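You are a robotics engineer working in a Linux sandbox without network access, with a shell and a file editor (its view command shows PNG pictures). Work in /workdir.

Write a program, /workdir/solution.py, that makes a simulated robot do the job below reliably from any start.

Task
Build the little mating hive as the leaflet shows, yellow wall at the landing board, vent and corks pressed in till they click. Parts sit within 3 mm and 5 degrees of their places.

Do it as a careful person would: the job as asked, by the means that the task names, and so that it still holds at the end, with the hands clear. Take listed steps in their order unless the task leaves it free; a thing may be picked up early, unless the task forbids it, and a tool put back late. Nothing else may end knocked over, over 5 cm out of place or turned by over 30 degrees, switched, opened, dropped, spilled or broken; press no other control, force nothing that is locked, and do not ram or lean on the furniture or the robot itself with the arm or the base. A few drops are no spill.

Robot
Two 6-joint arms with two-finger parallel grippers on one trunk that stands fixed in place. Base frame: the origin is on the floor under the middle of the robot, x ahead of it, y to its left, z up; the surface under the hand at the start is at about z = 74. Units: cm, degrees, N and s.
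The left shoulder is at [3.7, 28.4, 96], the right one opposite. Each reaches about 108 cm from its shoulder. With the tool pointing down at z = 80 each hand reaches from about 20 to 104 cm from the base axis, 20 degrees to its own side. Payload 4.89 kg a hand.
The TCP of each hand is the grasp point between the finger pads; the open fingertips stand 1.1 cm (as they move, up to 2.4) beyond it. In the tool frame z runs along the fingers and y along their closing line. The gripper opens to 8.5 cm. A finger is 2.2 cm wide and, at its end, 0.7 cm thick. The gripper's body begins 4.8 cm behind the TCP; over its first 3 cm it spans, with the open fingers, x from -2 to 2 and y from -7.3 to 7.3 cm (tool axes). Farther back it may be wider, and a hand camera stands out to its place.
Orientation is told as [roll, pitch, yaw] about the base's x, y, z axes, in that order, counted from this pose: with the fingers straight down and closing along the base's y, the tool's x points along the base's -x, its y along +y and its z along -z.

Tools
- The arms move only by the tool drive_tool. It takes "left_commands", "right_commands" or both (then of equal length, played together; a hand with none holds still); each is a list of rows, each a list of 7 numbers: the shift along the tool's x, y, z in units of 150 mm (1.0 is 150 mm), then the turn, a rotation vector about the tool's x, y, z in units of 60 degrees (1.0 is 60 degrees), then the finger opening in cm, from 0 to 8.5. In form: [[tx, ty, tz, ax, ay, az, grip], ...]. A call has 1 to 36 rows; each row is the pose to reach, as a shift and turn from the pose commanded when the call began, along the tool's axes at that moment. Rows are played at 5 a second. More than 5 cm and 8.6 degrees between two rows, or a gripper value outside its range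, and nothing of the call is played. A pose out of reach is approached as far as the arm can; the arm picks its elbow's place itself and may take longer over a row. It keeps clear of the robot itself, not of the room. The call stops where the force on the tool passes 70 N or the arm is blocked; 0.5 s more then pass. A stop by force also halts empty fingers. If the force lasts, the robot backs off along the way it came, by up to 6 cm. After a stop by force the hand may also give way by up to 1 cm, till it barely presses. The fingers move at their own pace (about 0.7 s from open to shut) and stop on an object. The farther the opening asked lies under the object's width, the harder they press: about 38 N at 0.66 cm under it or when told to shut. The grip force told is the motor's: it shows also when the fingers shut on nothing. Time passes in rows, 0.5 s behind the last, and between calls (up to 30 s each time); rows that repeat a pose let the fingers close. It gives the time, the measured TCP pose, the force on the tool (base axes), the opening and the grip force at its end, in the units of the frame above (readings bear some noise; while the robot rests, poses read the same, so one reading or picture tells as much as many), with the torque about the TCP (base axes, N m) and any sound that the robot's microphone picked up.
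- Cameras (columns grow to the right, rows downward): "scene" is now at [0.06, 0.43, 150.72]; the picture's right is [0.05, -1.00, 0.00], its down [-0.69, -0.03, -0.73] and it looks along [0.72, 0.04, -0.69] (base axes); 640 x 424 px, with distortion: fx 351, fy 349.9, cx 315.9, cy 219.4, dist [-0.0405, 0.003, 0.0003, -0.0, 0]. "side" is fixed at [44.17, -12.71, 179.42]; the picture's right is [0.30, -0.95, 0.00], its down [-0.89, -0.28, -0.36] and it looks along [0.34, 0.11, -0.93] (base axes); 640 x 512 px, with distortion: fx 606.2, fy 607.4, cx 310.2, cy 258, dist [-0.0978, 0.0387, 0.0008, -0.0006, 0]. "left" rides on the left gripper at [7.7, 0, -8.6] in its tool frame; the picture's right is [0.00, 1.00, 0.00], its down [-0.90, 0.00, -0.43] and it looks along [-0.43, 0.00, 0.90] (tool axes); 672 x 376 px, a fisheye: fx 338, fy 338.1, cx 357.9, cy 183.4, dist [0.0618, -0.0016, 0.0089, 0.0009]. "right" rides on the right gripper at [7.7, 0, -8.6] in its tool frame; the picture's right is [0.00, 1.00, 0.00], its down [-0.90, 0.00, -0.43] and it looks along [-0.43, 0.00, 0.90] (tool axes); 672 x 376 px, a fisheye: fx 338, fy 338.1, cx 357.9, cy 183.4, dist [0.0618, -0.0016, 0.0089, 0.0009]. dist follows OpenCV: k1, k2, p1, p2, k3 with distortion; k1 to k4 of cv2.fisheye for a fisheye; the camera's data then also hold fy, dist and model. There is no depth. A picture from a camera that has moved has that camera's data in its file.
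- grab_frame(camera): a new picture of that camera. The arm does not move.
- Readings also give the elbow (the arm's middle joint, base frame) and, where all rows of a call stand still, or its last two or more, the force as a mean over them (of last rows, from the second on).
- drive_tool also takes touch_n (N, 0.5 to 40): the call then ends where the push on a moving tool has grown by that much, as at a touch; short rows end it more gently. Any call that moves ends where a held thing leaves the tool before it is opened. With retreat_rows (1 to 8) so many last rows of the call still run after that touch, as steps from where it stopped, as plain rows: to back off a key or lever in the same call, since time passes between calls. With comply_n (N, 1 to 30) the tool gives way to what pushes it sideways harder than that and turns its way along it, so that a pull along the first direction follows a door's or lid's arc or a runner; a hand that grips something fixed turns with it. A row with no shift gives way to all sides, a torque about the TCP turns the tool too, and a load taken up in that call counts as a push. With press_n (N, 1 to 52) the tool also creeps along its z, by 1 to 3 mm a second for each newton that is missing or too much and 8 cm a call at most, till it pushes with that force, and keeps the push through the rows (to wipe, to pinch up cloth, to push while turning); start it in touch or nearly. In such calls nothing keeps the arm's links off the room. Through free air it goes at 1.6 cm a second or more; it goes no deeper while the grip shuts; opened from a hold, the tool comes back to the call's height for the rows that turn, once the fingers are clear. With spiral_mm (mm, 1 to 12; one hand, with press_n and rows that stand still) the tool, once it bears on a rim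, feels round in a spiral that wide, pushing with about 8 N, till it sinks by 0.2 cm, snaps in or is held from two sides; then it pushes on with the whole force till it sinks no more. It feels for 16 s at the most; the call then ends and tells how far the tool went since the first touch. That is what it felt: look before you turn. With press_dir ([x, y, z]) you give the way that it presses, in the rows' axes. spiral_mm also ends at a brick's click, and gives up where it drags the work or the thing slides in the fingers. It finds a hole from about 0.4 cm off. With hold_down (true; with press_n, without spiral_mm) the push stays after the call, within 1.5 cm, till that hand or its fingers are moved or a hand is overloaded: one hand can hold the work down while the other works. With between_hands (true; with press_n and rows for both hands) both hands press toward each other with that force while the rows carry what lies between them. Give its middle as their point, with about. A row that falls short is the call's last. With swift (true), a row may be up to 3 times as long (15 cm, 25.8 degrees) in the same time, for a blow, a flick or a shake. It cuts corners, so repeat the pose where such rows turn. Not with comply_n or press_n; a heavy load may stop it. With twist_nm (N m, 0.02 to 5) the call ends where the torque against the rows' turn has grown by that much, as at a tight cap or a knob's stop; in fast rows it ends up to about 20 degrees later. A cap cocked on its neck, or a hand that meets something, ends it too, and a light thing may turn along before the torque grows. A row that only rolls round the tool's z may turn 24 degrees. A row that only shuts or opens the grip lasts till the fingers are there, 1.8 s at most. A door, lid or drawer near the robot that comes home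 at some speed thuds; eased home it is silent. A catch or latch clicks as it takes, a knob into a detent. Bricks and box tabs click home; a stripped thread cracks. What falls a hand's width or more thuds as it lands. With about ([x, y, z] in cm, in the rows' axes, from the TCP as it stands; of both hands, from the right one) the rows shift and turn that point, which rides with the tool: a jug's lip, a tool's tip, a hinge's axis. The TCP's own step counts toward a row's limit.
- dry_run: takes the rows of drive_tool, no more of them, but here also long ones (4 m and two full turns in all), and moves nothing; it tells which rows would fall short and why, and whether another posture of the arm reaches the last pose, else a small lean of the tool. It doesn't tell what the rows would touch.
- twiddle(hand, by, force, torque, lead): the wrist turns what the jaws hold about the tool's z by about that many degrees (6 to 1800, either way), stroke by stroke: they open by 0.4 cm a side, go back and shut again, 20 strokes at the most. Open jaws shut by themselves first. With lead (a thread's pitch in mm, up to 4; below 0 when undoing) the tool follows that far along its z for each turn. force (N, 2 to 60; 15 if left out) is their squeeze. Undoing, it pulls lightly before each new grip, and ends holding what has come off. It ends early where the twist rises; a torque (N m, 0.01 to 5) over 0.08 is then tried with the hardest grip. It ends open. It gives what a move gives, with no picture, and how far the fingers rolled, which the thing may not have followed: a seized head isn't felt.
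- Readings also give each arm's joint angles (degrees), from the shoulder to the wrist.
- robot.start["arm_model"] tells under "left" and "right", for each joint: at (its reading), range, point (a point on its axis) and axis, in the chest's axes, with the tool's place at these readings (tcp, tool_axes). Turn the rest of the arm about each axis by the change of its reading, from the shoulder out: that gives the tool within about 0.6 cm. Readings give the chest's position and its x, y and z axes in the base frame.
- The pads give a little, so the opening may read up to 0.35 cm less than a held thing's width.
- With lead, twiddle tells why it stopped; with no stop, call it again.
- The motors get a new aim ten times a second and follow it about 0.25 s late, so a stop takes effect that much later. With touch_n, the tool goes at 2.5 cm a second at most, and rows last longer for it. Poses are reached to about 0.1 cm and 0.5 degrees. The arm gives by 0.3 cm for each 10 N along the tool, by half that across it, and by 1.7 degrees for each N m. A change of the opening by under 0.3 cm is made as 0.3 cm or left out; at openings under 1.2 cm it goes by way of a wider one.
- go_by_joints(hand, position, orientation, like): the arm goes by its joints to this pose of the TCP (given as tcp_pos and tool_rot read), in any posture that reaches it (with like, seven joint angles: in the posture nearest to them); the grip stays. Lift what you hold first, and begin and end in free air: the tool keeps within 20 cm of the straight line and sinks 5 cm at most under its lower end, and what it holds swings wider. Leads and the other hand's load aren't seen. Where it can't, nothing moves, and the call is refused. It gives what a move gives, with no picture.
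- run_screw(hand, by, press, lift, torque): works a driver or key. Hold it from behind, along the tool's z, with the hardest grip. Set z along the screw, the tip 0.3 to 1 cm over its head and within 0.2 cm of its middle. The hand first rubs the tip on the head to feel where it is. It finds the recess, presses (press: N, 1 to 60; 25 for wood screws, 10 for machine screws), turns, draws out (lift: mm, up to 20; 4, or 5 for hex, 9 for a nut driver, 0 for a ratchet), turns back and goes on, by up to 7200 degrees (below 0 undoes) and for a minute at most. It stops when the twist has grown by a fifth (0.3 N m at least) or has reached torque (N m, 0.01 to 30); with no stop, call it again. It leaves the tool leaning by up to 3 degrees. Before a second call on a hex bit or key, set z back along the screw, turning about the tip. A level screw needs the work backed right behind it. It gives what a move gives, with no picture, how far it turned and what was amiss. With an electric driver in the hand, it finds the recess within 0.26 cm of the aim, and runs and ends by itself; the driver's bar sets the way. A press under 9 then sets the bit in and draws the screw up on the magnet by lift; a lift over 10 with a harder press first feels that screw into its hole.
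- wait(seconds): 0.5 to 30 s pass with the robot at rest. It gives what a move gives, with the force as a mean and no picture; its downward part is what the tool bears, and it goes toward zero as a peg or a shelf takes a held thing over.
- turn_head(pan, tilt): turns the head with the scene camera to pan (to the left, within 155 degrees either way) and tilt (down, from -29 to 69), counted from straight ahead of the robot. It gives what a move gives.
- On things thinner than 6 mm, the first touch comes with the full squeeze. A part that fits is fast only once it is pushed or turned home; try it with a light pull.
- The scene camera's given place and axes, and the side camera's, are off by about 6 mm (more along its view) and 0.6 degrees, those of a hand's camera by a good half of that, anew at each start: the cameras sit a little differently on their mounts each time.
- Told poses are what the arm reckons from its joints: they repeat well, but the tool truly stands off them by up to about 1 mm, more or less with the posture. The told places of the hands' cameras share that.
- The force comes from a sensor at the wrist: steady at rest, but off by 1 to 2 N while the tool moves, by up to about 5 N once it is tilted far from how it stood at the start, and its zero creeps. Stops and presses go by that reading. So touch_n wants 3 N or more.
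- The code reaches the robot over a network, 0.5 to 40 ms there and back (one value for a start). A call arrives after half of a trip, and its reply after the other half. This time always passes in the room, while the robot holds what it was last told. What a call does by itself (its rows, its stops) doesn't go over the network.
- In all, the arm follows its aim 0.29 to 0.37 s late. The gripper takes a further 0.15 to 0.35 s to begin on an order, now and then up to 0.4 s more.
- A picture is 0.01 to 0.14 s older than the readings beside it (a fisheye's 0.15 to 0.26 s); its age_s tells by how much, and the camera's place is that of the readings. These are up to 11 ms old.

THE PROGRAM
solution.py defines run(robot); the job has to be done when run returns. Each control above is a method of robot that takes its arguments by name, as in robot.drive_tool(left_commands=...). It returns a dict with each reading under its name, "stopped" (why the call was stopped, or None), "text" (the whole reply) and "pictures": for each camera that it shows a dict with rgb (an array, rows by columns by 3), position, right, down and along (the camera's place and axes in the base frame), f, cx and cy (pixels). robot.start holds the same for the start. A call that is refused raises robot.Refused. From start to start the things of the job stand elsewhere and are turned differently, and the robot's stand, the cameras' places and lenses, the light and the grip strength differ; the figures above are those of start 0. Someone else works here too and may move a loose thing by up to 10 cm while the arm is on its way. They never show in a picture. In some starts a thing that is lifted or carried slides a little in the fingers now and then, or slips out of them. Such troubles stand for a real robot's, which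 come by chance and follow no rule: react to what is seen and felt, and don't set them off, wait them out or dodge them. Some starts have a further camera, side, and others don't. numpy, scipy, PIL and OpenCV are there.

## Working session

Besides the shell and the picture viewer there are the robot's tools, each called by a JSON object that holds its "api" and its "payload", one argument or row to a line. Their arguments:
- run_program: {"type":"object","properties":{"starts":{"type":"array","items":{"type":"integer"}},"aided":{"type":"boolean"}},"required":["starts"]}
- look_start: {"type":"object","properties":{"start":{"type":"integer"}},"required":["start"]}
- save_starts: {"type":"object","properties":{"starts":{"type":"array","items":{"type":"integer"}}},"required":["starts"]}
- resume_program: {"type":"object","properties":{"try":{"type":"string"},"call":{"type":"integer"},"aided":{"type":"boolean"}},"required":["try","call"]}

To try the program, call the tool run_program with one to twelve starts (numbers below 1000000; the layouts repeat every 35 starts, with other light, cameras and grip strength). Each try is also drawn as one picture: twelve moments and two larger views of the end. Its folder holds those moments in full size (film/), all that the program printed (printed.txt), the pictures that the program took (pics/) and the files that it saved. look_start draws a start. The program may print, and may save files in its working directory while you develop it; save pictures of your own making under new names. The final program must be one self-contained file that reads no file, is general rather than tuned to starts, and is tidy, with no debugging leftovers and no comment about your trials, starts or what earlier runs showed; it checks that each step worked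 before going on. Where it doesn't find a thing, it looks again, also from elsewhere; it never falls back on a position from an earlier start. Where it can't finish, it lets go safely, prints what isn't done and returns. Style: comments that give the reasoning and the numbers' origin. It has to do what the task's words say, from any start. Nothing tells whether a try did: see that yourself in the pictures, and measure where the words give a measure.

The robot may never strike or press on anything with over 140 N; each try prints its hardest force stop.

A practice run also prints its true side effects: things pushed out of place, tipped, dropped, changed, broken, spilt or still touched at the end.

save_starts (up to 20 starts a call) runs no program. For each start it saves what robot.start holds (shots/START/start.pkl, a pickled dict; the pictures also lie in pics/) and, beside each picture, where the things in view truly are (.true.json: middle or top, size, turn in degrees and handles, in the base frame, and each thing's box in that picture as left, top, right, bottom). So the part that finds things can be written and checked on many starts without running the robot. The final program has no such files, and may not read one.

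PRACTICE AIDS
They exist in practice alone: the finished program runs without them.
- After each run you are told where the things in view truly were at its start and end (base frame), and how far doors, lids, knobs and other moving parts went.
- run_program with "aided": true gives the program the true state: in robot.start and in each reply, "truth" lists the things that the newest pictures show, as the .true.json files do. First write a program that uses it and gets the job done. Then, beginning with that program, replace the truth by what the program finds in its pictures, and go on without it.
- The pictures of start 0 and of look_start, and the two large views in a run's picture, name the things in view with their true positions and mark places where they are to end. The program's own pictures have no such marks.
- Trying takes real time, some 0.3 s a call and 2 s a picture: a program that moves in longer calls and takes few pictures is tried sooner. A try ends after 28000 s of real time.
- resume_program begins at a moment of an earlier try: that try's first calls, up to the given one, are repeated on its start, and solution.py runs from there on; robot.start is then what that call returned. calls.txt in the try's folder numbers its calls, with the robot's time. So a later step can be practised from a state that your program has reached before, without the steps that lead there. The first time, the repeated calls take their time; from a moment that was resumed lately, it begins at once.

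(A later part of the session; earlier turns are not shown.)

```bash
cd /workdir && cat src/70_planning.py src/55_space.py
```

```text
# ---------------------------------------------------------------- planning

SIDES = ('left', 'right')
PARKED = {'left': tool(38, 54, 108), 'right': tool(38, -54, 108)}

# How each part is held: its width there, the opening on the way in and on letting go, the lowest
# height that the pads may reach, and the places (x, y) and tool yaws to choose from.  The depths
# follow from the room beside the part in its rack and in the hive.
ACROSS, ALONG, ANY = (0, 180), (90, -90), range(0, 360, 30)
HOLDS = {
    'floor': (2.25, 4.4, 4.4, 11.35, [(x, y) for x in (-10.475, 10.475) for y in (-5.675, 5.675)], ALONG),
    'vent': (1.6, 3.8, 3.0, 1.0, [(0, 0)], ANY),
    'end wall': (1.0, 3.0, 2.6, 6.4, [(0, 0), (-2, 0), (2, 0)], ACROSS),
    'yellow wall': (1.0, 3.0, 2.6, 6.4, [(0, 0), (-3.5, 0), (3.5, 0)], ACROSS),
    'white wall': (1.0, 3.0, 2.6, 6.4, [(0, 0), (-3.5, 0), (3.5, 0)], ACROSS),
    'gate': (5.4, 7.0, 6.2, 3.7, [(0, 0)], ALONG),
    'feeder': (1.0, 2.4, 1.8, 8.2, [(0, 0)], ACROSS),
    'excluder': (0.6, 2.8, 1.3, 8.35, [(0, 0), (-2, 0), (2, 0)], ACROSS),
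    'frame': (1.7, 2.6, 2.1, 7.4, [(0, 0), (-2, 0), (2, 0)], ACROSS),
    'crown board': (1.6, 3.8, 3.0, 0.85, [(0, 0), (0, -2.5), (0, 2.5)], ALONG),
    'cork': (3.0, 5.2, 4.2, 0.72, [(0, 0)], ANY),
    'roof': (1.7, 3.9, 3.2, 3.95, [(0, 0), (-2, 0), (2, 0)], ACROSS),
}
# Where the fingers have no room at the very end, a part that is guided by then is let go a little early.
DROPS = {'frame': (0, 0.25, 0.5), 'excluder': (0, 0.25, 0.5), 'gate': (2.3,)}


class Grip:
    """A way to hold a part: the tool's pose in the part's frame, and the openings that go with it."""

    def __init__(self, pose, width, opening, release, cost):
        self.pose, self.width, self.opening, self.release, self.cost = pose, width, opening, release, cost


@functools.cache
def grips(name, fine=False):
    """All ways to hold a part.  A tilt about the closing line lengthens the reach, but upright is best."""
    width, opening, release, lowest, places, yaws = HOLDS[name]
    tilts = (17,) if name == 'gate' else range(-45, 46, 3 if fine else 15)
    # The posts stand over a wall's ends by 0.5 cm; the hand keeps another 0.6 off them for feeling its way in.
    half = SHAPES[name].high[0]
    posts = mirrored(half - 1.1, half + 1.5, -1.2, 1.2, 0, POST_TOP - DECK, ys=(1,)) if name.endswith('wall') else []
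    found = []
    for (x, y), yaw, tilt in itertools.product(places, range(0, 360, 5) if fine and yaws is ANY else yaws, tilts):
        tips = tool(x, y, lowest + 1.1 * abs(np.sin(np.radians(tilt))), yaw, tilt)
        if name == 'gate':
            # No finger fits between gate and wall: the pads take its edges, flush with its inner face.
            tips = tips @ frame(x=1.1 - 0.13)
        pose = tips @ frame(z=-fingertip(width))
        if (clearance(solids(pose, hand_boxes(opening)[2:]), solids(np.eye(4), SHAPES[name].boxes)) > 0.02
                and clearance(solids(pose, hand_boxes(width)), solids(np.eye(4), posts)) > 0):
            off_middle = 0 if name == 'floor' else np.hypot(x, y)
            found.append(Grip(pose, width, opening, release, (tilt / 20) ** 2 + 0.3 * off_middle))
    return found


def turns(name):
    """The turns about the vertical that leave a part the same."""
    yaws = ANY if SHAPES[name].round else (0,) if name in ('floor', 'yellow wall', 'white wall') else ACROSS
    return np.array([frame(yaw=yaw) for yaw in yaws])


def strain(side, poses, height):
    """A cost for reaching poses and the ones so much higher: 0 when easy, infinite when out of reach."""
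    spare = np.minimum(spare_reach(side, poses), spare_reach(side, raised(poses, height)))
    return np.where(spare > 0, np.maximum(0, 1 - spare / 5), np.inf)


def lift_for(part):
    """How far a part has to rise straight up to be out of its rack."""
    return max(3.0, RACKS[part.name][-1][1][2] + 1.3) if part.name in RACKS else 3.0


def hover_for(name, seat):
    """How far over its seat a part is lined up."""
    return ENTRIES[name][0] + 1.6 - seat[2, 3]


def hand_room(side, pose, gap, obstacles, height):
    """The least room round a hand that comes straight down to a pose from so much higher."""
    return min(clearance(arm_solids(side, raised(pose, step), gap), obstacles) for step in np.linspace(0, height, 4))


class Plan:
    """Which arm takes a part how, and where the part ends."""

    def __init__(self, side, grip, turn, drop, cost):
        self.side, self.grip, self.turn, self.drop, self.cost = side, grip, turn, drop, cost


def takings(part, obstacles):
    """The arms and grips with which a part can be taken where it stands, with their costs.

    At the end of the reach or in a tight corner, only a grip between the usual ones may fit.
    """
    options = []
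    for choice in (grips(part.name), grips(part.name, fine=True)):
        poses = part.pose @ np.array([grip.pose for grip in choice])
        for side in SIDES:
            for grip, pose, cost in zip(choice, poses, strain(side, poses, max(lift_for(part), 5.0))):
                room = hand_room(side, pose, grip.opening, obstacles, 6.0) if cost < np.inf else 0
                if room > 0.08:
                    options.append((grip.cost + cost + max(0, 0.5 - room), side, grip))
        if options:
            break
    return options


def plans(part, target, hover, obstacles):
    """Ways to bring a part to a target, the best first."""
    variants, ranked = turns(part.name), []
    for cost, side, grip in takings(part, obstacles):
        ends = target @ variants @ grip.pose
        swing = 1 - ends[:, :3, 1] @ (part.pose @ grip.pose)[:3, 1]
        costs = cost + strain(side, ends, hover + 1) + 0.1 * swing + abs(posture(side, ends)[1]) / 600
        ranked += [(total, side, grip, turn) for total, turn in zip(costs, variants) if total < np.inf]
    ranked.sort(key=lambda option: option[0])
    for batch in range(0, len(ranked), 60):
        found = []
        for cost, side, grip, turn in ranked[batch:batch + 60]:
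            for drop in DROPS.get(part.name, (0,)):
                room = min(hand_room(side, raised(target @ turn @ grip.pose, drop), gap, obstacles, hover)
                           for gap in (grip.width, grip.release))
                if room > 0.06:
                    found.append(Plan(side, grip, turn, drop, cost + max(0, 0.5 - room)))
                    break
        yield from sorted(found, key=lambda plan: plan.cost)


def route(side, start, goal, gap, load, obstacles, sag=0.0, margin=1.3):
    """Rows from one pose to another that keep the hand and its load (solids in the tool frame) clear, or None.

    The way leads straight up, across and straight down; the longer ones rise higher and pull in
    toward the shoulder, where the arm has more room to turn.  On the way across, the load also
    stays clear if it hangs lower by the sag.
    """
    def room(pose, sunk=0.0):
        carried = np.hstack([carry(pose, load[:, :3]), load[:, 3:6], (load[:, 6:].reshape(-1, 3) @ pose[:3, :3].T).reshape(-1, 9)])
        return clearance(joined([arm_solids(side, pose, gap), carried, carried - sunk * np.eye(15)[2]]), obstacles, margin + 0.1)

    def corners(pose, height, pull):
        rises = [rise for rise in np.linspace(0, height - pose[2, 3], 12) if spare_reach(side, raised(pose, rise)) > 0]
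        inward = unit(SHOULDER[:2] * [1, 1 if side == 'left' else -1] - pose[:2, 3])
        return [pose, raised(pose, max(rises, default=0)), shifted(pose, [*(pull * inward), height - pose[2, 3]])]

    @functools.cache
    def passable(first, second, need, sunk):
        poses = np.array(line(side, np.reshape(first, (4, 4)), np.reshape(second, (4, 4)), 2.0))
        return spare_reach(side, poses).min() > -0.2 and all(room(pose, sunk) > need for pose in poses)

    needs = [min(margin, room(start) - 0.1), margin, margin, margin, min(margin, room(goal) - 0.1)]
    pulls = (0, 7, 16, 28)
    for rise, one, other in sorted(itertools.product((0, 2, 4, 7, 10, 14, 19), pulls, pulls),
                                   key=lambda way: 2 * way[0] + way[1] + way[2]):
        height = max(start[2, 3], goal[2, 3]) + rise
        points = corners(start, height, one) + corners(goal, height, other)[::-1]
        legs = [leg for leg in zip(points, points[1:], needs, (0, sag / 2, sag, sag / 2, 0)) if norm(between(*leg[:2])) > 1e-3]
        if all(passable(tuple(first.ravel()), tuple(second.ravel()), need, sunk) for first, second, need, sunk in legs):
            return [pose for first, second, *_ in legs for pose in line(side, first, second, 4.0) + [second]]
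    return route(side, start, goal, gap, load, obstacles, sag - 1.5) if sag > 1 else None


def best_plan(part, target, hover, obstacles):
    """The best way to bring a part to a target for which there is also a free route, or None."""
    for plan in itertools.islice(plans(part, target, hover, obstacles), 12):
        start = raised(part.pose @ plan.grip.pose, lift_for(part))
        goal = raised(target @ plan.turn @ plan.grip.pose, hover)
        if route(plan.side, start, goal, plan.grip.width, solids(inverse(plan.grip.pose), part.shape.boxes), obstacles):
            return plan
    return None


def target_for(name, seat, hive):
    """Where a part is brought to.  The gate keeps a little off the wall, which it would scrape on its way down."""
    return hive.pose @ frame(y=-0.7 if name == 'gate' else 0) @ seat


def footprint(rows):
    """Points 1 cm apart over the outlines of some solids, seen from above."""
    outlines = []
    for row in rows:
        ticks = [np.linspace(-half, half, int(2 * half) + 2) for half in row[3:6]]
        outlines.append(row[:3] + np.stack(np.meshgrid(*ticks), -1).reshape(-1, 3) @ row[6:].reshape(3, 3))
    return np.unique(np.vstack([np.zeros((0, 3)), *outlines])[:, :2].round(1), axis=0)


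def distances(poses, shape, rows):
    """For each of many standing poses of a shape, how far it keeps from some solids, seen from above."""
    if not len(rows):
        return np.full(len(poses), np.inf)
    own = footprint(solids(np.eye(4), shape.boxes))
    points = own @ poses[:, :2, :2].transpose(0, 2, 1) + poses[:, None, :2, 3]
    return KDTree(footprint(rows)).query(points, distance_upper_bound=20)[0].min(1)


MOVABLE = ('vent', 'cork', 'feeder')        # small things that may be set aside and stand safely anywhere
ELBOW_ROOM = 4.0                            # so far a small thing must stand from others for the hand to take it


def workable(bench, site, in_way, steps):
    """Goes through the steps in thought, with the floor at a site: can every part be brought to it?"""
    if not all(takings(part, bench.obstacles([part])) for part in in_way):
        return False
    trial, hive = copy.copy(bench), Part('floor', site, bench.named('floor')[0].shape)
    trial.parts = [part for part in bench.parts if part.name != 'floor' and part not in in_way] + [hive]
    for name, seat in steps:
        part = trial.nearest(name, site @ seat)
        if part:
            obstacles = trial.obstacles([part, *trial.named(*MOVABLE)])
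            if not (takings(part, obstacles) if name in MOVABLE else
                    best_plan(part, target_for(name, seat, hive), hover_for(name, seat), obstacles)):
                return False
            trial.parts.remove(part)
        hive.shape = hive.shape.plus(SHAPES[name], seat)
    return True


def building_sites(bench, steps):
    """Places for the floor from which every part can be reached, best first, each with the parts in its way.

    The racks lie within the right arm's reach and the covers within the left one's, and the floor
    mostly stands too far out for both; so it is moved to where the two arms' reaches overlap.
    """
    floor = bench.named('floor')[0]
    sites = np.array([floor.pose] + [frame(x, y, TABLE, yaw) for yaw in (-90, -80, -100, 0, 90, 180)
                                     for x in np.arange(55, 90, 1.0) for y in np.arange(-40, 40, 1.5)])
    plate = np.array([[x, y, 0, 1] for x in (-11.6, 11.6) for y in (-6.8, 6.8)])
    edge = bench.room((sites @ plate.T).transpose(0, 2, 1)).min(1)
    sites, edge = sites[edge > 0.9], edge[edge > 0.9]
    loose = bench.named(*MOVABLE)
    apart = distances(sites, floor.shape, joined([bench.standing([floor, *loose]), bench.foreign]))
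    # The hand is 15 cm wide where it takes the gate by its edges.
    usable = (apart > 1.0) & (distances(sites, floor.shape, joined([part.solids() for part in bench.named('gate')])) > 5.5)
    sites, cost = sites[usable], (np.maximum(0, 2.5 - edge) + np.maximum(0, 2.5 - apart))[usable] / 2
    in_way = np.array([distances(sites, floor.shape, part.solids()) < ELBOW_ROOM for part in loose]).reshape(len(loose), -1)
    cost += 1.5 * in_way.sum(0)

    def easiest(options, targets, hover):
        return np.min([np.full(len(sites), np.inf)] + [(cost + strain(side, ends @ grip.pose, hover + 1))
                                                       for cost, side, grip in options for ends in targets], 0)

    moved = norm(sites[:, :2, 3] - floor.pose[:2, 3]) + abs(wrap(heading(sites) - heading(floor.pose))) / 5
    cost += np.where(moved > 0, 1 + moved / 40 + easiest(takings(floor, bench.obstacles([floor])), [sites], 10), 0)
    built = floor.shape
    options = {part: takings(part, bench.obstacles([part, floor, *loose])) for part in bench.parts if part is not floor}
    for name, seat in steps:
        hive, hover = solids(np.eye(4), built.boxes), hover_for(name, seat)

        @functools.cache
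        def fitting(grip):
            return [seat @ turn for turn in turns(name)[::3 if SHAPES[name].round else 1]
                    if clearance(solids(raised(seat @ turn @ grip.pose, max(DROPS.get(name, (0,)))), hand_boxes(grip.release)), hive) > 0.06]

        for part in bench.named(name):
            best = np.min([np.full(len(sites), np.inf)] + [easiest([option], [sites @ end for end in fitting(option[2])], hover)
                                                           for option in options[part]], 0)
            # A small thing can be passed from one arm to the other by way of the table.
            cost += (np.minimum(best, 3) if name in MOVABLE else best) / len(bench.named(name))
        built = built.plus(SHAPES[name], seat)
    for _ in range(40):
        if not np.isfinite(cost).any():
            return
        site, blocking = sites[cost.argmin()], [part for part, blocks in zip(loose, in_way[:, cost.argmin()]) if blocks]
        if workable(bench, site, blocking, steps):
            yield site, blocking
        cost[norm(sites[:, :2, 3] - site[:2, 3]) + abs(wrap(heading(sites) - heading(site))) / 5 < 2.2] = np.inf


def spare_places(bench, part, keep_clear=joined([]), sides=SIDES):
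    """Free places on the table to set a part down, best first: near, roomy and in reach of the given arms."""
    places = np.array([frame(x, y, TABLE, yaw) for yaw in ((0,) if part.shape.round else (0, 90, 180, -90))
                       for x in np.arange(55, 92, 1.5) for y in np.arange(-60, 70, 1.5)])
    corners = np.array([[x, y, 0, 1] for x, y in itertools.product(*zip(part.shape.low[:2], part.shape.high[:2]))])
    places = places[bench.room((places @ corners.T).transpose(0, 2, 1)).min(1) > 2]
    apart = distances(places, part.shape, joined([bench.standing([part]), bench.foreign, keep_clear]))
    cost = norm(places[:, :2, 3] - part.home[:2, 3]) / 30 + np.where(apart > ELBOW_ROOM - 1, np.maximum(0, 7 - apart), np.inf)
    strains = np.array([strain(side, places @ tool(0, 0, part.shape.high[2] + 2), 6) for side in sides])
    cost += strains.min(0) + 2 * np.minimum(strains.max(0), 1.5)
    return places[np.argsort(cost)[:np.isfinite(cost).sum()]]


def products(first, second):
    """The six numbers of the symmetric product of two vectors, scaled so that dot products of them are true."""
    return (first[..., [0, 1, 2, 0, 0, 1]] * second[..., [0, 1, 2, 1, 2, 2]]
            + second[..., [0, 1, 2, 0, 0, 1]] * first[..., [0, 1, 2, 1, 2, 2]]) * np.float32([0.5] * 3 + [0.5 ** 0.5] * 3)


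def along_line(points, ways):
    """Frames at some points whose x axes run along the given ways."""
    side = unit(np.cross(ways, [0.36, 0.48, 0.8]))
    poses = np.tile(np.eye(4), (len(points), 1, 1))
    poses[:, :3] = np.stack([ways, side, np.cross(ways, side), points], -1)
    return poses


class Space:
    """The edges that some views show in a block of space over the table, apart from those of known things.

    An edge through a point has to run along the picture's edge in every view.  So each cell sums a quadratic
    form over the views, which tells for any direction how well an edge that runs that way would fit.
    """

    def __init__(self, bench, views, low, high, colour):
        # The tallest that a fallen part gets is a frame standing on the hive.
        self.low = np.array([*low, TABLE + 0.1])
        cells = np.stack(np.meshgrid(*(np.arange(a, b, CELL, dtype=np.float32) for a, b in zip(self.low, [*high, TABLE + 21])),
                                     indexing='ij'), -1)
        points = cells.reshape(len(cells), -1, 3)
        known = bench.standing(core=True)
        total, weights = np.zeros((*points.shape[:2], 7), np.float32), 0.8
        for view in views:
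            rays = view.rays(np.dstack(np.indices(view.image.shape[:2])[::-1]))
            right, down = unit(np.gradient(rays, axis=1)), unit(np.gradient(rays, axis=0))
            slant = slants(view.image, 0.8)
            forms = -slant[..., :1] * (products(right, right) - products(down, down)) - 2 * slant[..., 1:] * products(right, down)
            unexplained = np.ones(view.image.shape[:2], np.float32)
            for part in bench.parts:
                edges, _ = visible_edges(view, part, bench.scenery(view, part))
                ends = view.project(carry(part.seen_from(view), edges[:, :1] + edges[:, 1:2] * [[-0.2], [0.2]]))
                cv2.polylines(unexplained, ends.round().astype(np.int32), False, 0, 3)
            pixels, distance = view.project(points), norm(points - view.camera()[:3, 3])
            clear = view.inside(pixels) & (sample(view.depth_map(joined([bench.covers(view), known])), pixels, cv2.INTER_NEAREST) > distance - 0.6)
            weight = clear * sample(unexplained, pixels)
            layers = np.dstack([forms, likeness(view.image, colour, view.arm.cast)]).astype(np.float32)
            total += np.dstack([sample(layers[..., :4], pixels), sample(layers[..., 4:], pixels)]) * weight[..., None]
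            weights = weights + weight
        self.field = (total / weights[..., None]).reshape(*cells.shape[:3], 7)
        self.field[[0, -1]] = self.field[:, [0, -1]] = self.field[:, :, [0, -1]] = 0
        for row in joined([known, bench.foreign]):
            half = row[3:6] @ abs(row[6:].reshape(3, 3)) + CELL
            block = tuple(slice(a, b) for a, b in zip(self.index(row[:3] - half), np.add(self.index(row[:3] + half), 1)))
            self.field[block][(abs((cells[block] - row[:3]) @ row[6:].reshape(3, 3).T) < row[3:6] + 0.2).all(-1)] = 0

    def index(self, points):
        cells = np.clip(((points - self.low) / CELL).round().astype(int), 0, np.array(self.field.shape[:3]) - 1)
        return tuple(np.moveaxis(cells, -1, 0))

    def scores(self, poses, edges):
        """How well a body's edge samples fit, for each of its poses."""
        turned = poses[:, :3, :3].transpose(0, 2, 1).astype(np.float32)
        ways = edges[:, 1].astype(np.float32) @ turned
        found = self.field[self.index(edges[:, 0] @ turned + poses[:, None, :3, 3])]
        return np.mean(dot(found[..., :6], products(ways, ways)) * (0.3 + found[..., 6]), 1)

    def lines(self, count):
        """Frames that lie along the clearest straight edges."""
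        strength = norm(self.field[..., :6]) * (0.3 + self.field[..., 6])
        best = np.unravel_index(np.argpartition(-strength.ravel(), 20000)[:20000], strength.shape)
        forms = (self.field[best][:, :6] / ([1] * 3 + [2 ** 0.5] * 3))[:, [[0, 3, 4], [3, 1, 5], [4, 5, 2]]]
        lines = along_line(self.low + CELL * np.transpose(best), np.linalg.eigh(forms)[1][..., 2])
        scores = self.scores(lines, np.array([[[x, 0, 0], [1, 0, 0]] for x in np.linspace(-0.9, 0.9, 7)]))
        for _ in range(count):
            line = lines[scores.argmax()]
            offsets = carry(inverse(line), lines[:, :3, 3])
            scores[(norm(offsets[:, 1:]) < 0.6) & (abs(offsets[:, 0]) < 6)] = -1
            yield line

    def candidates(self, shape):
        """Scores and poses at which a shape fits, best first: each of its edges is laid along each line and rolled about it."""
        random = np.random.default_rng(0)
        few, many = (shape.edges[random.permutation(len(shape.edges))[:count]] for count in (50, 150))
        anchors = inverse(along_line(many[:, 0], many[:, 1] * random.choice([-1, 1], (len(many), 1))))
        layings = (screws(np.outer(np.arange(0, 360, 4), np.eye(6)[3]))[:, None] @ anchors).reshape(-1, 4, 4)
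        middle, size = frame(*(shape.low + shape.high) / 2), norm(shape.high - shape.low) / 2
        found = []
        for line in self.lines(40):
            poses = line @ layings
            poses = poses[np.argsort(-self.scores(poses, few))[:12]]
            for step in (0.8, 0.6, 0.4, 0.25, 0.15):
                nudges = screws(random.normal(size=(80, 6)) * step * ([0.6] * 3 + [40 / size] * 3) * (random.random((80, 6)) < 0.5))
                tries = np.concatenate([poses[:, None], poses[:, None] @ middle @ nudges @ inverse(middle)], 1)
                scores = self.scores(tries.reshape(-1, 4, 4), many).reshape(len(poses), -1)
                poses = tries[np.arange(len(poses)), scores.argmax(1)]
            found += zip(scores.max(1), poses)
        return sorted(found, key=lambda candidate: -candidate[0])
```

```bash
cd /workdir && sed -n 1,300p src/80_job.py
```

```text
# ---------------------------------------------------------------- the job

# Where the hand cameras look from (x, y, tool yaw, tilt): first over the whole table from 42 cm up,
# then, if a part is still missing, from the sides into the gaps between the tall parts.
OUTLOOKS = {'left': [(56, 22, 0, 5), (70, 22, 0, 12), (70, 52, 0, 12), (56, 52, 0, 5)],
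            'right': [(56, -8, 0, 5), (70, -8, 0, 12), (70, -38, 0, 12), (56, -38, 0, 5)]}
SIDE_LOOKS = {'left': [(80, 45, -70, 5), (78, 22, -50, 10), (78, 30, 50, 10)],
              'right': [(80, -42, 70, 5), (78, -20, 50, 10), (78, -30, -50, 10)]}
NEARBY = 0.6, 0.6, 0.06, 0.1, 0.1           # how far a standing thing may be off its last measure, but for its yaw
GUIDES = {'gate': ['yellow wall'], 'excluder': ['yellow wall', 'white wall'], 'frame': ['yellow wall', 'white wall']}
SAG = 3.0                                   # how far a part may slide down the pads before it is out of them
SNAP_FITS = 'vent', 'cork'
SNAP_FORCE = 50                             # push fits take up to 45 N
# The steps by which an end that bears is slid across its slot: as wide as the slots' play, to 3 mm either way.
PROBES = 0.1 * np.diff([0, 1, -1, -2, 0, 2, 3, 1, -1, -3, -1, 1, 0])


def level(pose, height):
    return frame(*pose[:2, 3], height, heading(pose))


class Builder:
    def __init__(self, robot):
        self.robot = robot
        self.arms = {side: Arm(robot, side) for side in SIDES}
        self.bench = Bench()
        self.hive, self.built = None, 0
        self.astray = []                    # parts that are not where they were thought to be

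    # ------------------------------------------------------------ moving about

    def held(self, arm):
        return next((part for part in self.bench.parts if part.arm is arm), None)

    def other(self, arm):
        return self.arms['left' if arm.side == 'right' else 'right']

    def way(self, arm, goal, gap):
        other, load = self.other(arm), self.held(arm)
        obstacles = [self.bench.obstacles(), arm_solids(other.side, other.aim, other.gap)]
        obstacles += [solids(other.aim @ part.pose, part.shape.boxes) for part in self.bench.parts if part.arm is other]
        return route(arm.side, arm.aim, goal, gap, load.solids() if load else joined([]), joined(obstacles), SAG if load else 0)

    def travel(self, arm, goal, opening=None):
        gap = max(arm.gap, opening or 0)
        for _ in range(4):                  # the fingers open only where they have room
            if gap > arm.gap + 0.3 and clearance(arm_solids(arm.side, arm.aim, gap), self.bench.obstacles()) < 0.5:
                arm.rise(2.5)
        rows = self.way(arm, goal, gap)
        if rows is None:
            raise Trouble('no free way for the %s arm' % arm.side)
        arm.sweep(rows or [goal], opening)

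    def bring_over(self, arm, goal):
        """Carries the held part to over a pose: where the reach allows, so high that a part which slid is still clear."""
        self.travel(arm, next((pose for height in (SAG - 0.5, SAG / 2)
                               if spare_reach(arm.side, pose := raised(goal, height)) > 0.5), goal))

    def park(self, arm):
        if norm(between(arm.aim, PARKED[arm.side])) > 1:
            self.travel(arm, PARKED[arm.side])

    def use(self, side):
        """Gives the table to one arm."""
        self.park(self.other(self.arms[side]))
        return self.arms[side]

    # ------------------------------------------------------------ looking

    def look(self, arm):
        return View(arm, self.robot.grab_frame(camera=arm.side)['pictures'][arm.side], self.arms.values())

    def watch(self, arm):
        """Brings the other hand's camera beside the held part, as the holding hand sees a wall only edge on.

        Gives the arms that can now take a picture of the part, the holding one first.
        """
        part, other, sign = self.held(arm), self.other(arm), 1 if arm.side == 'left' else -1
        pose = arm.aim @ part.pose
        middle = carry(pose, (part.shape.low + part.shape.high) / 2)
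        outward = unit(middle[:2] - SHOULDER[:2] * [1, sign])
        swept = joined([arm_solids(arm.side, raised(arm.aim, height), arm.gap) for height in (5, 0, -7, -14)])
        spots = []
        for yaw, distance in itertools.product(range(-120, 121, 15), (30, 36, 42)):
            eye = carry(frame(*middle, yaw), distance * np.array([-0.88, 0, 0.47]))
            spot = tool(*eye, yaw, 30) @ frame(*-EYE)
            # The spot has to lie well to one side of the holding arm, and out of that hand's way up and down.
            if (sign * (eye - middle)[:2] @ [outward[1], -outward[0]] > 18 and spare_reach(other.side, spot) > 1
                    and clearance(arm_solids(other.side, spot, 8.5), swept, 5) > 4):
                face_on = min(0.65, abs(pose[:3, 1] @ unit(eye - middle)))
                spots.append((distance / 100 + abs(yaw - 40 * sign) / 300 - face_on, spot))
        for _, spot in sorted(spots, key=lambda option: option[0])[:5]:
            if self.way(other, spot, 8.5) is not None:
                self.travel(other, spot, 8.5)
                return [arm, other]
        return [arm]

    def look_from(self, outlooks):
        views = []
        for side, spots in outlooks.items():
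            for x, y, yaw, tilt in spots:
                arm, pose = self.use(side), tool(x, y, TABLE + 42, yaw, tilt) @ frame(*-EYE)
                if spare_reach(side, pose) > 0 and self.way(arm, pose, 8.5) is not None:
                    self.travel(arm, pose, 8.5)
                    views.append(self.look(arm))
        return views

    def look_round(self, point):
        """Views of one place from several sides, by the arm that stands nearer to it."""
        side = 'left' if point[1] > 0 else 'right'
        # With a tilt of 5 degrees the camera looks at what lies 24 cm ahead of it.
        spots = [(*carry(frame(*point, yaw=yaw), [-ahead, 0, 0])[:2], yaw, 5)
                 for yaw, ahead in ((0, 30), (-45, 20), (45, 20), (0, 10))]
        return self.look_from({side: spots})

    def survey(self):
        self.bench = Bench()
        views, fingers = self.look_from(OUTLOOKS), []
        for arm in self.arms.values():
            own = [view for view in views if view.arm is arm]
            if not own:
                raise Trouble('the %s arm cannot look over the table' % arm.side)
            arm.cast = find_cast(own)
            fingers.append(find_mount(arm, own))
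        self.bench.take_stock(views, fingers)
        if self.bench.missing():
            self.bench.take_stock(views + self.look_from(SIDE_LOOKS), fingers)
        if self.bench.missing():
            raise Trouble('not found: ' + ', '.join(self.bench.missing()))
        self.hive = self.bench.named('floor')[0]
        TRACE('surveyed', self)

    def sight(self, views, part, spread=None):
        """Corrects a standing part's pose by pictures.  False if it doesn't show there; then the pose stays.

        A wide search finds some edges anywhere, so it has to find more of them than a fit on the spot.
        """
        before = part.pose
        part.pose = level(before, before[2, 3])
        locate(views, part, doubt(*NEARBY, 0.1 if part.shape.round else 3) if spread is None else spread, self.bench.scenery)
        TRACE('sight', self, views, part, before)
        seen = part.support > (0.3 if norm(between(before, part.pose)[:2]) < 0.3 else 0.42)
        part.pose = level(part.pose, before[2, 3]) if seen else before
        return seen

    def confirm(self, views, part, spread=None):
        if not self.sight(views, part, spread):
            self.astray.append(part)
            raise Trouble('the %s is not where it should be' % part.name)

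    def look_at_hive(self, arms, covered):
        """Measures the hive with the first arm's camera, unless the roof covers it, and makes the second picture agree."""
        views = [self.look(arm) for arm in arms]
        if views[covered:]:
            self.confirm([views[covered]], self.hive)
            fit(views[1:], {self.hive: EXACT}, self.bench.scenery, views[1:])
            TRACE('agree', self, [view.mount for view in views[1:]], self.hive.support)
        return views

    def refind(self, part, views, area):
        """Looks for a part in the hive, in its rack and on the table.  True if it shows."""
        places = [self.hive.pose @ STEPS[self.built][1]] if self.built < len(STEPS) and STEPS[self.built][0] == part.name else []
        places += [part.home] if part.name in RACKS else []
        found = []
        for place in places:
            there = Part(part.name, place)
            fit(views, {there: doubt(0.2, 0.1, 0.03, 0.3, 0.3, 0.5)}, self.bench.scenery, reaches=(4, 2.5, 1.5))
            TRACE('tried', self, part.name, place[:3, 3], there.support, there.hits)
            there.pose = level(there.pose, place[2, 3])
            found += [there] if there.support > 0.4 else []
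        chart = self.bench.chart(views, area)
        for rest in resting_poses(part.name):
            there = self.bench.find(part.name, part.shape, chart, rest)
            TRACE('found', self, part.name, rest[2], there and (there.pose[:3, 3], there.support, there.hits))
            found += [there] if there else []
        if found:
            part.pose = max(found, key=lambda there: there.support * there.hits ** 0.5).pose
        return bool(found)

    def search(self, part):
        """Finds a part that was moved or has fallen: round its last place first, then all over the table."""
        if part in self.bench.parts:
            self.bench.parts.remove(part)
        point = part.pose[:2, 3]
        views = self.look_round(point)
        TRACE('views', self, views, part)
        reach = 13 + norm(part.shape.high[:2])
        if not (views and self.refind(part, views, (np.maximum(point - reach, AREA[0]), np.minimum(point + reach, AREA[1])))
                or self.refind(part, views + self.look_from(OUTLOOKS), AREA)):
            raise Trouble('cannot find the ' + part.name)
        self.bench.parts.append(part)
        self.astray.remove(part)

    def recheck(self):
        """After a trouble of unknown cause: looks whether everything still stands where it stood."""
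        views = self.look_from(OUTLOOKS)
        for part in list(self.bench.parts):
            if part.name not in RACKS and not self.sight(views, part):
                self.bench.parts.remove(part)
                self.refind(part, views, AREA)
                self.bench.parts.append(part)
        self.bench.map_table(self.bench.chart(views))

    # ------------------------------------------------------------ taking a part

    def plan(self, part, target, hover, but=()):
        return best_plan(part, target, hover, self.bench.obstacles([part, *but]))

    def take(self, part, plan):
        """Takes a part as planned and lifts it clear."""
        arm, grip = self.use(plan.side), plan.grip
        TRACE('plan', self, part, plan)
        self.travel(arm, raised(part.pose @ grip.pose, 5), grip.opening)
        for _ in range(2):
            self.confirm([self.look(arm)], part)
            pose = part.pose @ grip.pose
            arm.line_up(raised(pose, 5))
            if arm.move(pose, step=0.5, touch_n=4):
                if arm.grasp(grip.width):
                    part.arm, part.grip, part.home, part.pose = arm, grip, part.pose, inverse(grip.pose)
                    arm.rise(lift_for(part))
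                    return arm
                arm.release(grip.opening)
            arm.rise(pose[2, 3] + 5 - arm.aim[2, 3])
        self.astray.append(part)
        raise Trouble('could not take the ' + part.name)

    def check_hold(self, views, part):
        """Measures how the part lies between the pads.  It slides and turns mostly in their plane.

        A wide search finds some edges anywhere, so it is believed only if it explains the pictures clearly better.
        """
        pads_plane, before = inverse(part.pose), part.pose

        def scenery(view, _):
            return self.bench.scenery(view, part)

        fit(views, {part: doubt(0.15, 0.03, 0.1, 0.15, 0.6, 0.15, about=pads_plane)}, scenery)
        TRACE('sight', self, views, part, before)
        for sunk, sizes, tries in ((0, (0.6, 0.03, 1.0, 0.15, 6, 0.15), 4000), (1.5, (1.2, 0.1, 1.8, 3, 22, 2), 30000)):
            guess = Part(part.name, before @ frame(z=-sunk), part.shape, part.arm)
            locate(views, guess, doubt(*sizes, about=pads_plane), scenery, tries)
            TRACE('slid', self, guess.support, between(before, guess.pose), _truth(part.name, guess.seen_from(views[0])))
            if guess.support > max(1.12 * part.support, 0.3):
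                part.pose, part.support = guess.pose, guess.support
            if part.support > 0.55:
                break

    # ------------------------------------------------------------ setting a part down

    def lower(self, arm, goal):
        """Goes straight down to the goal, slowly at the end.  Gives the height over it at which the hand was stopped."""
        rows, height = [], arm.aim[2, 3] - goal[2, 3]
        while height > -0.6:
            height -= 0.12 if height < 1.2 else 0.4
            rows.append(raised(goal, height))
        arm.play(rows, touch_n=3)
        arm.aim = raised(goal, arm.aim[2, 3] - goal[2, 3])
        return arm.pose[2, 3] - goal[2, 3]

    def feel_in(self, arm, seat, entries, drop=0, lean=np.eye(4)):
        """Lowers the held part into its seat, or to the drop's height over it.  True if it got there.

        The slots have no lead-in and half a millimetre of play, and a long part turns between the pads
        under 3 N at its end.  So at the entries it goes down in small steps and reads the force at rest.
        Where it bears, the torque tells on which end; that end is slid to and fro across its slot
        and drawn off the slot's far side, until the push is gone.
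        """
        part = self.held(arm)
        half, inward = part.shape.high[0], -1 if part.name == 'roof' else 1
        levels, end = [*entries, 0], drop or -0.6
        height = (arm.aim @ part.pose)[2, 3] - seat[2, 3]
        along, across, tries, wary = 0.0, np.zeros(2), np.zeros(2, int), 0

        def pose(over):
            return seat @ frame(along, across.mean(), over, np.degrees((across[1] - across[0]) / (2 * half))) @ lean @ inverse(part.pose)

        def load():
            arm.move(pose(height), rest=5)
            return np.r_[arm.force @ seat[:3, :3], 100 * arm.torque @ seat[:3, :3]]

        free = load()
        while height > end:
            clear_to = max([entry + 0.4 for entry in levels if entry - 0.5 < height] + [end])
            if height - clear_to > 0.2 and wary <= 0:
                # Once both ends are well in their slots, only friction can hold the part back.
                depth = min([entry - height for entry in levels if entry > height], default=-1)
                clear_to = max(clear_to, height - 2.2) if 0 < depth < 2.5 else clear_to
                if arm.move(pose(clear_to), step=0.4, touch_n=3 if depth < 2.5 else 10):
                    height = clear_to
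                else:
                    height, wary = (arm.pose @ part.pose)[2, 3] - seat[2, 3], 4
                    TRACE('touched', self, height)
                continue
            height, wary = height - 0.15, wary - 1
            while (felt := load() - free)[2] > max(1.6, 14 / half):
                spot = (((arm.pose @ part.pose)[2, 3] - arm.pose[2, 3]) * felt[0] - felt[4]) / felt[2] / half
                TRACE('bears', self, height, felt, spot, along, across)
```

```bash
cd /workdir && sed -n 300,600p src/80_job.py
```

```text
                TRACE('bears', self, height, felt, spot, along, across)
                if height < max(0.5, drop + 0.15):
                    return True
                ends = np.array([spot < 0.3, spot > -0.3])
                if tries[ends].max() == len(PROBES):
                    return False
                across[ends] += PROBES[tries[ends].max()]
                tries[ends] = tries[ends].max() + 1
                if height > levels[0] - 2.5:
                    along = np.clip(along + inward * 0.05 * (int(ends[0]) - int(ends[1])), -0.45, 0.45)
                wary = 4
        return drop > 0

    def press_in(self, arm, goal):
        """Lowers a round part into its hole and presses it home.  True if it got into the hole."""
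        arm.heard.clear()
        down = (goal[:3, :3].T @ [0, 0, -1]).tolist()
        # The plug is 0.6 cm long, and the catch takes 0.2 cm before its end.
        if self.lower(arm, goal) > 0.4:
            arm.play([arm.aim] * 3, press_n=12, press_dir=down, spiral_mm=5)
        TRACE('lowered', self, arm.pose[2, 3] - goal[2, 3])
        if arm.pose[2, 3] - goal[2, 3] > 0.45 and 'snap' not in arm.heard:
            return False
        arm.play([arm.aim] * 12, press_n=SNAP_FORCE, press_dir=down)
        TRACE('pressed', self, arm.pose[2, 3] - goal[2, 3], arm.force, arm.heard)
        return True

    def press_on(self, part):
        """Presses on top of a part with the shut fingers.  True if it clicks."""
        _, side, grip = min(takings(part, self.bench.obstacles([part])), key=lambda option: option[0], default=(0, None, None))
        if not side:
            raise Trouble('cannot reach the %s to press it' % part.name)
        # A tilted hand presses with the lower edge of its fingertips.
        arm, pose = self.use(side), part.pose @ grip.pose
        pose[:3, 3] = carry(part.pose, [0, 0, part.shape.high[2]])
        pose = pose @ frame(x=np.sign(pose[2, 0].round(1)) * 1.0, z=-fingertip(0))
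        self.travel(arm, raised(pose, 3), 0)
        arm.heard.clear()
        self.lower(arm, pose)
        arm.play([arm.aim] * 15, press_n=SNAP_FORCE + 2, press_dir=(pose[:3, :3].T @ [0, 0, -1]).tolist())
        arm.rise(5)
        return 'snap' in arm.heard

    def let_go(self, arm, place):
        part = self.held(arm)
        arm.release(part.grip.release)
        part.arm, part.pose = None, level(arm.pose @ part.pose, place[2, 3])
        arm.rise(5)

    def put(self, arm, place):
        """Sets the held part on the table, or into its rack."""
        part = self.held(arm)
        entry = RACKS[part.name][-1][1][2] if part.name in RACKS and place[2, 3] > TABLE + 0.2 else 0
        self.bring_over(self.use(arm.side), raised(place, max(3, entry + 1.6)) @ inverse(part.pose))
        self.check_hold([self.look(each) for each in self.watch(arm)], part)
        goal = place @ inverse(part.pose)
        arm.line_up(raised(goal, max(3, entry + 1.6)))
        if not (self.feel_in(arm, place, [entry]) if entry else self.lower(arm, goal) < 0.8):
            arm.rise(3)
            raise Trouble('cannot set the %s down' % part.name)
        self.let_go(arm, place)
        self.confirm([self.look(arm)], part)

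    def shift(self, part, places):
        """Moves a part to the first of some free places on the table to which it can be brought."""
        for place in places:
            plan = self.plan(part, place, 3.0)
            if plan:
                return self.put(self.take(part, plan), place @ plan.turn)
        raise Trouble('no room to move the %s to' % part.name)

    def clear_way(self, part, target, hover):
        """Sets aside the small things that keep the hand from bringing a part to a target."""
        loose = [other for other in self.bench.named(*MOVABLE) if other is not part]
        plan = None if self.plan(part, target, hover) else self.plan(part, target, hover, loose)
        if plan:
            needed = joined([solids(target, part.shape.boxes)] + [arm_solids(plan.side, pose @ plan.grip.pose, plan.grip.opening)
                                                                  for pose in (part.pose, target @ plan.turn)])
            for other in loose:
                if clearance(other.solids(), needed) < 1.5:
                    self.shift(other, spare_places(self.bench, other, needed[needed[:, 2] < TABLE + 20])[:60:4])

    # ------------------------------------------------------------ building

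    def site_floor(self):
        """Step 1: sets the floor down where every part can be brought to it."""
        for site, in_way in building_sites(self.bench, STEPS[self.built:]):
            TRACE('site', self, site, in_way)
            stays = np.allclose(site, self.hive.pose)
            if stays or self.plan(self.hive, site, 3.0, self.bench.named(*MOVABLE)):
                plate = solids(site, self.hive.shape.boxes)
                for part in in_way:
                    self.shift(part, spare_places(self.bench, part, plate)[:60:4])
                if not stays:
                    self.clear_way(self.hive, site, 3.0)
                    self.shift(self.hive, [site])
                return
        raise Trouble('no place for the hive within reach')

    def seat_pose(self, views, name, seat):
        """Where the seat is now.  Notches and rails go with their walls, which have 1 mm of play lengthwise."""
        slides = []
        for guide in GUIDES.get(name, []):
            nominal = self.hive.pose @ dict(STEPS)[guide]
            wall = Part(guide, nominal)
            fit(views, {wall: doubt(0.1, 0.03, 0.02, 0.1, 0.05, 0.1)}, self.bench.scenery, reaches=(3, 2, 1.5))
            slides.append(between(nominal, wall.pose)[:2])
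        if not slides:
            return self.hive.pose @ seat
        skew = np.degrees((slides[0][0] - slides[-1][0]) / 11.4)
        return self.hive.pose @ shifted(seat, [*np.mean(slides, 0), 0]) @ frame(yaw=skew)

    def off_seat(self, part, seat):
        """How far a part is from a seat, as a share of the allowed 5 degrees and 3 mm (with 0.5 mm for the measure's error)."""
        errors = [between(self.hive.pose @ seat @ turn, part.pose) for turn in turns(part.name)]
        return min(max(norm(error[:3]) / 0.35, norm(error[3:5 if part.shape.round else 6]) / 5) for error in errors)

    def bring(self, part, seat):
        """Takes a part for its seat.  If no arm reaches both, the part or else the hive is moved first."""
        target, hover = target_for(part.name, seat, self.hive), hover_for(part.name, seat)

        def onward(place):
            return any(plans(Part(part.name, place), target, hover, self.bench.obstacles([part])))

        self.clear_way(part, target, hover)
        plan = self.plan(part, target, hover)
        if not plan:
            if part.name in MOVABLE:
                self.shift(part, filter(onward, spare_places(self.bench, part)[:200:4]))
            else:
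                self.site_floor()
            target = target_for(part.name, seat, self.hive)
            self.clear_way(part, target, hover)
            plan = self.plan(part, target, hover)
        if not plan:
            raise Trouble('no grip reaches both the %s and its place' % part.name)
        return self.take(part, plan), plan, raised(target @ plan.turn, hover)

    def insert(self, part, seat):
        arm, plan, over = self.bring(part, seat)
        hover = hover_for(part.name, seat)
        for _ in range(3):
            self.bring_over(arm, over @ inverse(part.pose))
            lookers = self.watch(arm)
            views = self.look_at_hive(lookers, part.name == 'roof')
            self.check_hold(views, part)
            if norm(between(inverse(plan.grip.pose), part.pose)[3:]) > 7:
                raise Trouble('the %s has turned in the fingers' % part.name)
            place = self.seat_pose(views, part.name, seat) @ plan.turn
            # Pads that stand over the gate's face would hold it off the wall, so it leans out and its foot finds the wall.
            lean = inverse(plan.turn) @ frame(y=0.05, roll=3) @ plan.turn if part.name == 'gate' else np.eye(4)
            goal = place @ lean @ inverse(part.pose)
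            arm.line_up(raised(goal, hover))
            if (self.press_in(arm, goal) if part.name in SNAP_FITS else
                    self.feel_in(arm, place, [entry - seat[2, 3] for entry in ENTRIES[part.name]], plan.drop, lean)):
                break
            arm.rise(goal[2, 3] + hover - arm.aim[2, 3])
        else:
            raise Trouble('the %s does not go in' % part.name)
        part.clicked = 'snap' in arm.heard
        self.let_go(arm, place)
        views = self.look_at_hive(lookers, part.name == 'roof')
        if part.name in SNAP_FITS and part.clicked:
            part.pose = self.hive.pose @ seat
        else:
            part.pose = self.hive.pose @ seat @ plan.turn
            self.confirm(views, part, doubt(0.4, 0.15, 0.03, 0.3, 0.3, 1))

    def build_in(self):
        """Does the leaflet's next step."""
        name, seat = STEPS[self.built]
        part = self.bench.nearest(name, self.hive.pose @ seat)
        if self.off_seat(part, seat) > 1:
            self.insert(part, seat)
        TRACE('off seat', self, self.off_seat(part, seat))
        if self.off_seat(part, seat) > 1:
            raise Trouble('the %s sits off its place' % name)
        if name in SNAP_FITS and not part.clicked and not self.press_on(part):
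            raise Trouble('the %s does not click' % name)
        self.bench.parts.remove(part)
        self.hive.shape = self.hive.shape.plus(part.shape, seat)
        self.built += 1

    # ------------------------------------------------------------ after a trouble

    def empty_hands(self):
        """Puts back what a hand still holds: where it came from or, failing that, on the table."""
        for arm in self.arms.values():
            part = self.held(arm)
            if part and arm.holding:
                try:
                    self.put(arm, part.home)
                except Trouble:
                    places = (place for place in spare_places(self.bench, part, sides=[arm.side])[:60:4]
                              if self.way(arm, raised(place, 3) @ inverse(part.pose), arm.gap))
                    if not arm.holding or (place := next(places, None)) is None:
                        raise
                    self.put(arm, place)
            elif part:
                part.arm, part.pose = None, arm.pose @ part.pose
                self.bench.parts.remove(part)
                self.astray.append(part)

    def persist(self, step):
        """Does a step.  After a trouble it frees the hands, finds out how things stand and tries again."""
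        for attempt in range(5):
            try:
                if attempt and self.hive:
                    self.empty_hands()
                    if not self.astray:
                        self.recheck()
                    for part in list(self.astray):
                        self.search(part)
                return step()
            except Trouble as trouble:
                print(trouble)
                TRACE('TROUBLE', self, trouble)
        raise Trouble('gave up')

    def finish(self):
        self.empty_hands()
        for arm in self.arms.values():
            self.park(arm)

    def build(self):
        if not self.hive:
            self.persist(self.survey)
            self.persist(self.site_floor)
        while self.built < len(STEPS):
            TRACE('step', self, self.built, STEPS[self.built][0])
            self.persist(self.build_in)


def run(robot):
    builder = Builder(robot)
    try:
        builder.build()
    except Trouble:
        print('Not built in:', ', '.join(name for name, _ in STEPS[builder.built:]))
    for _ in range(3):
        try:
            return builder.finish()
        except Trouble as trouble:
            print(trouble)
```

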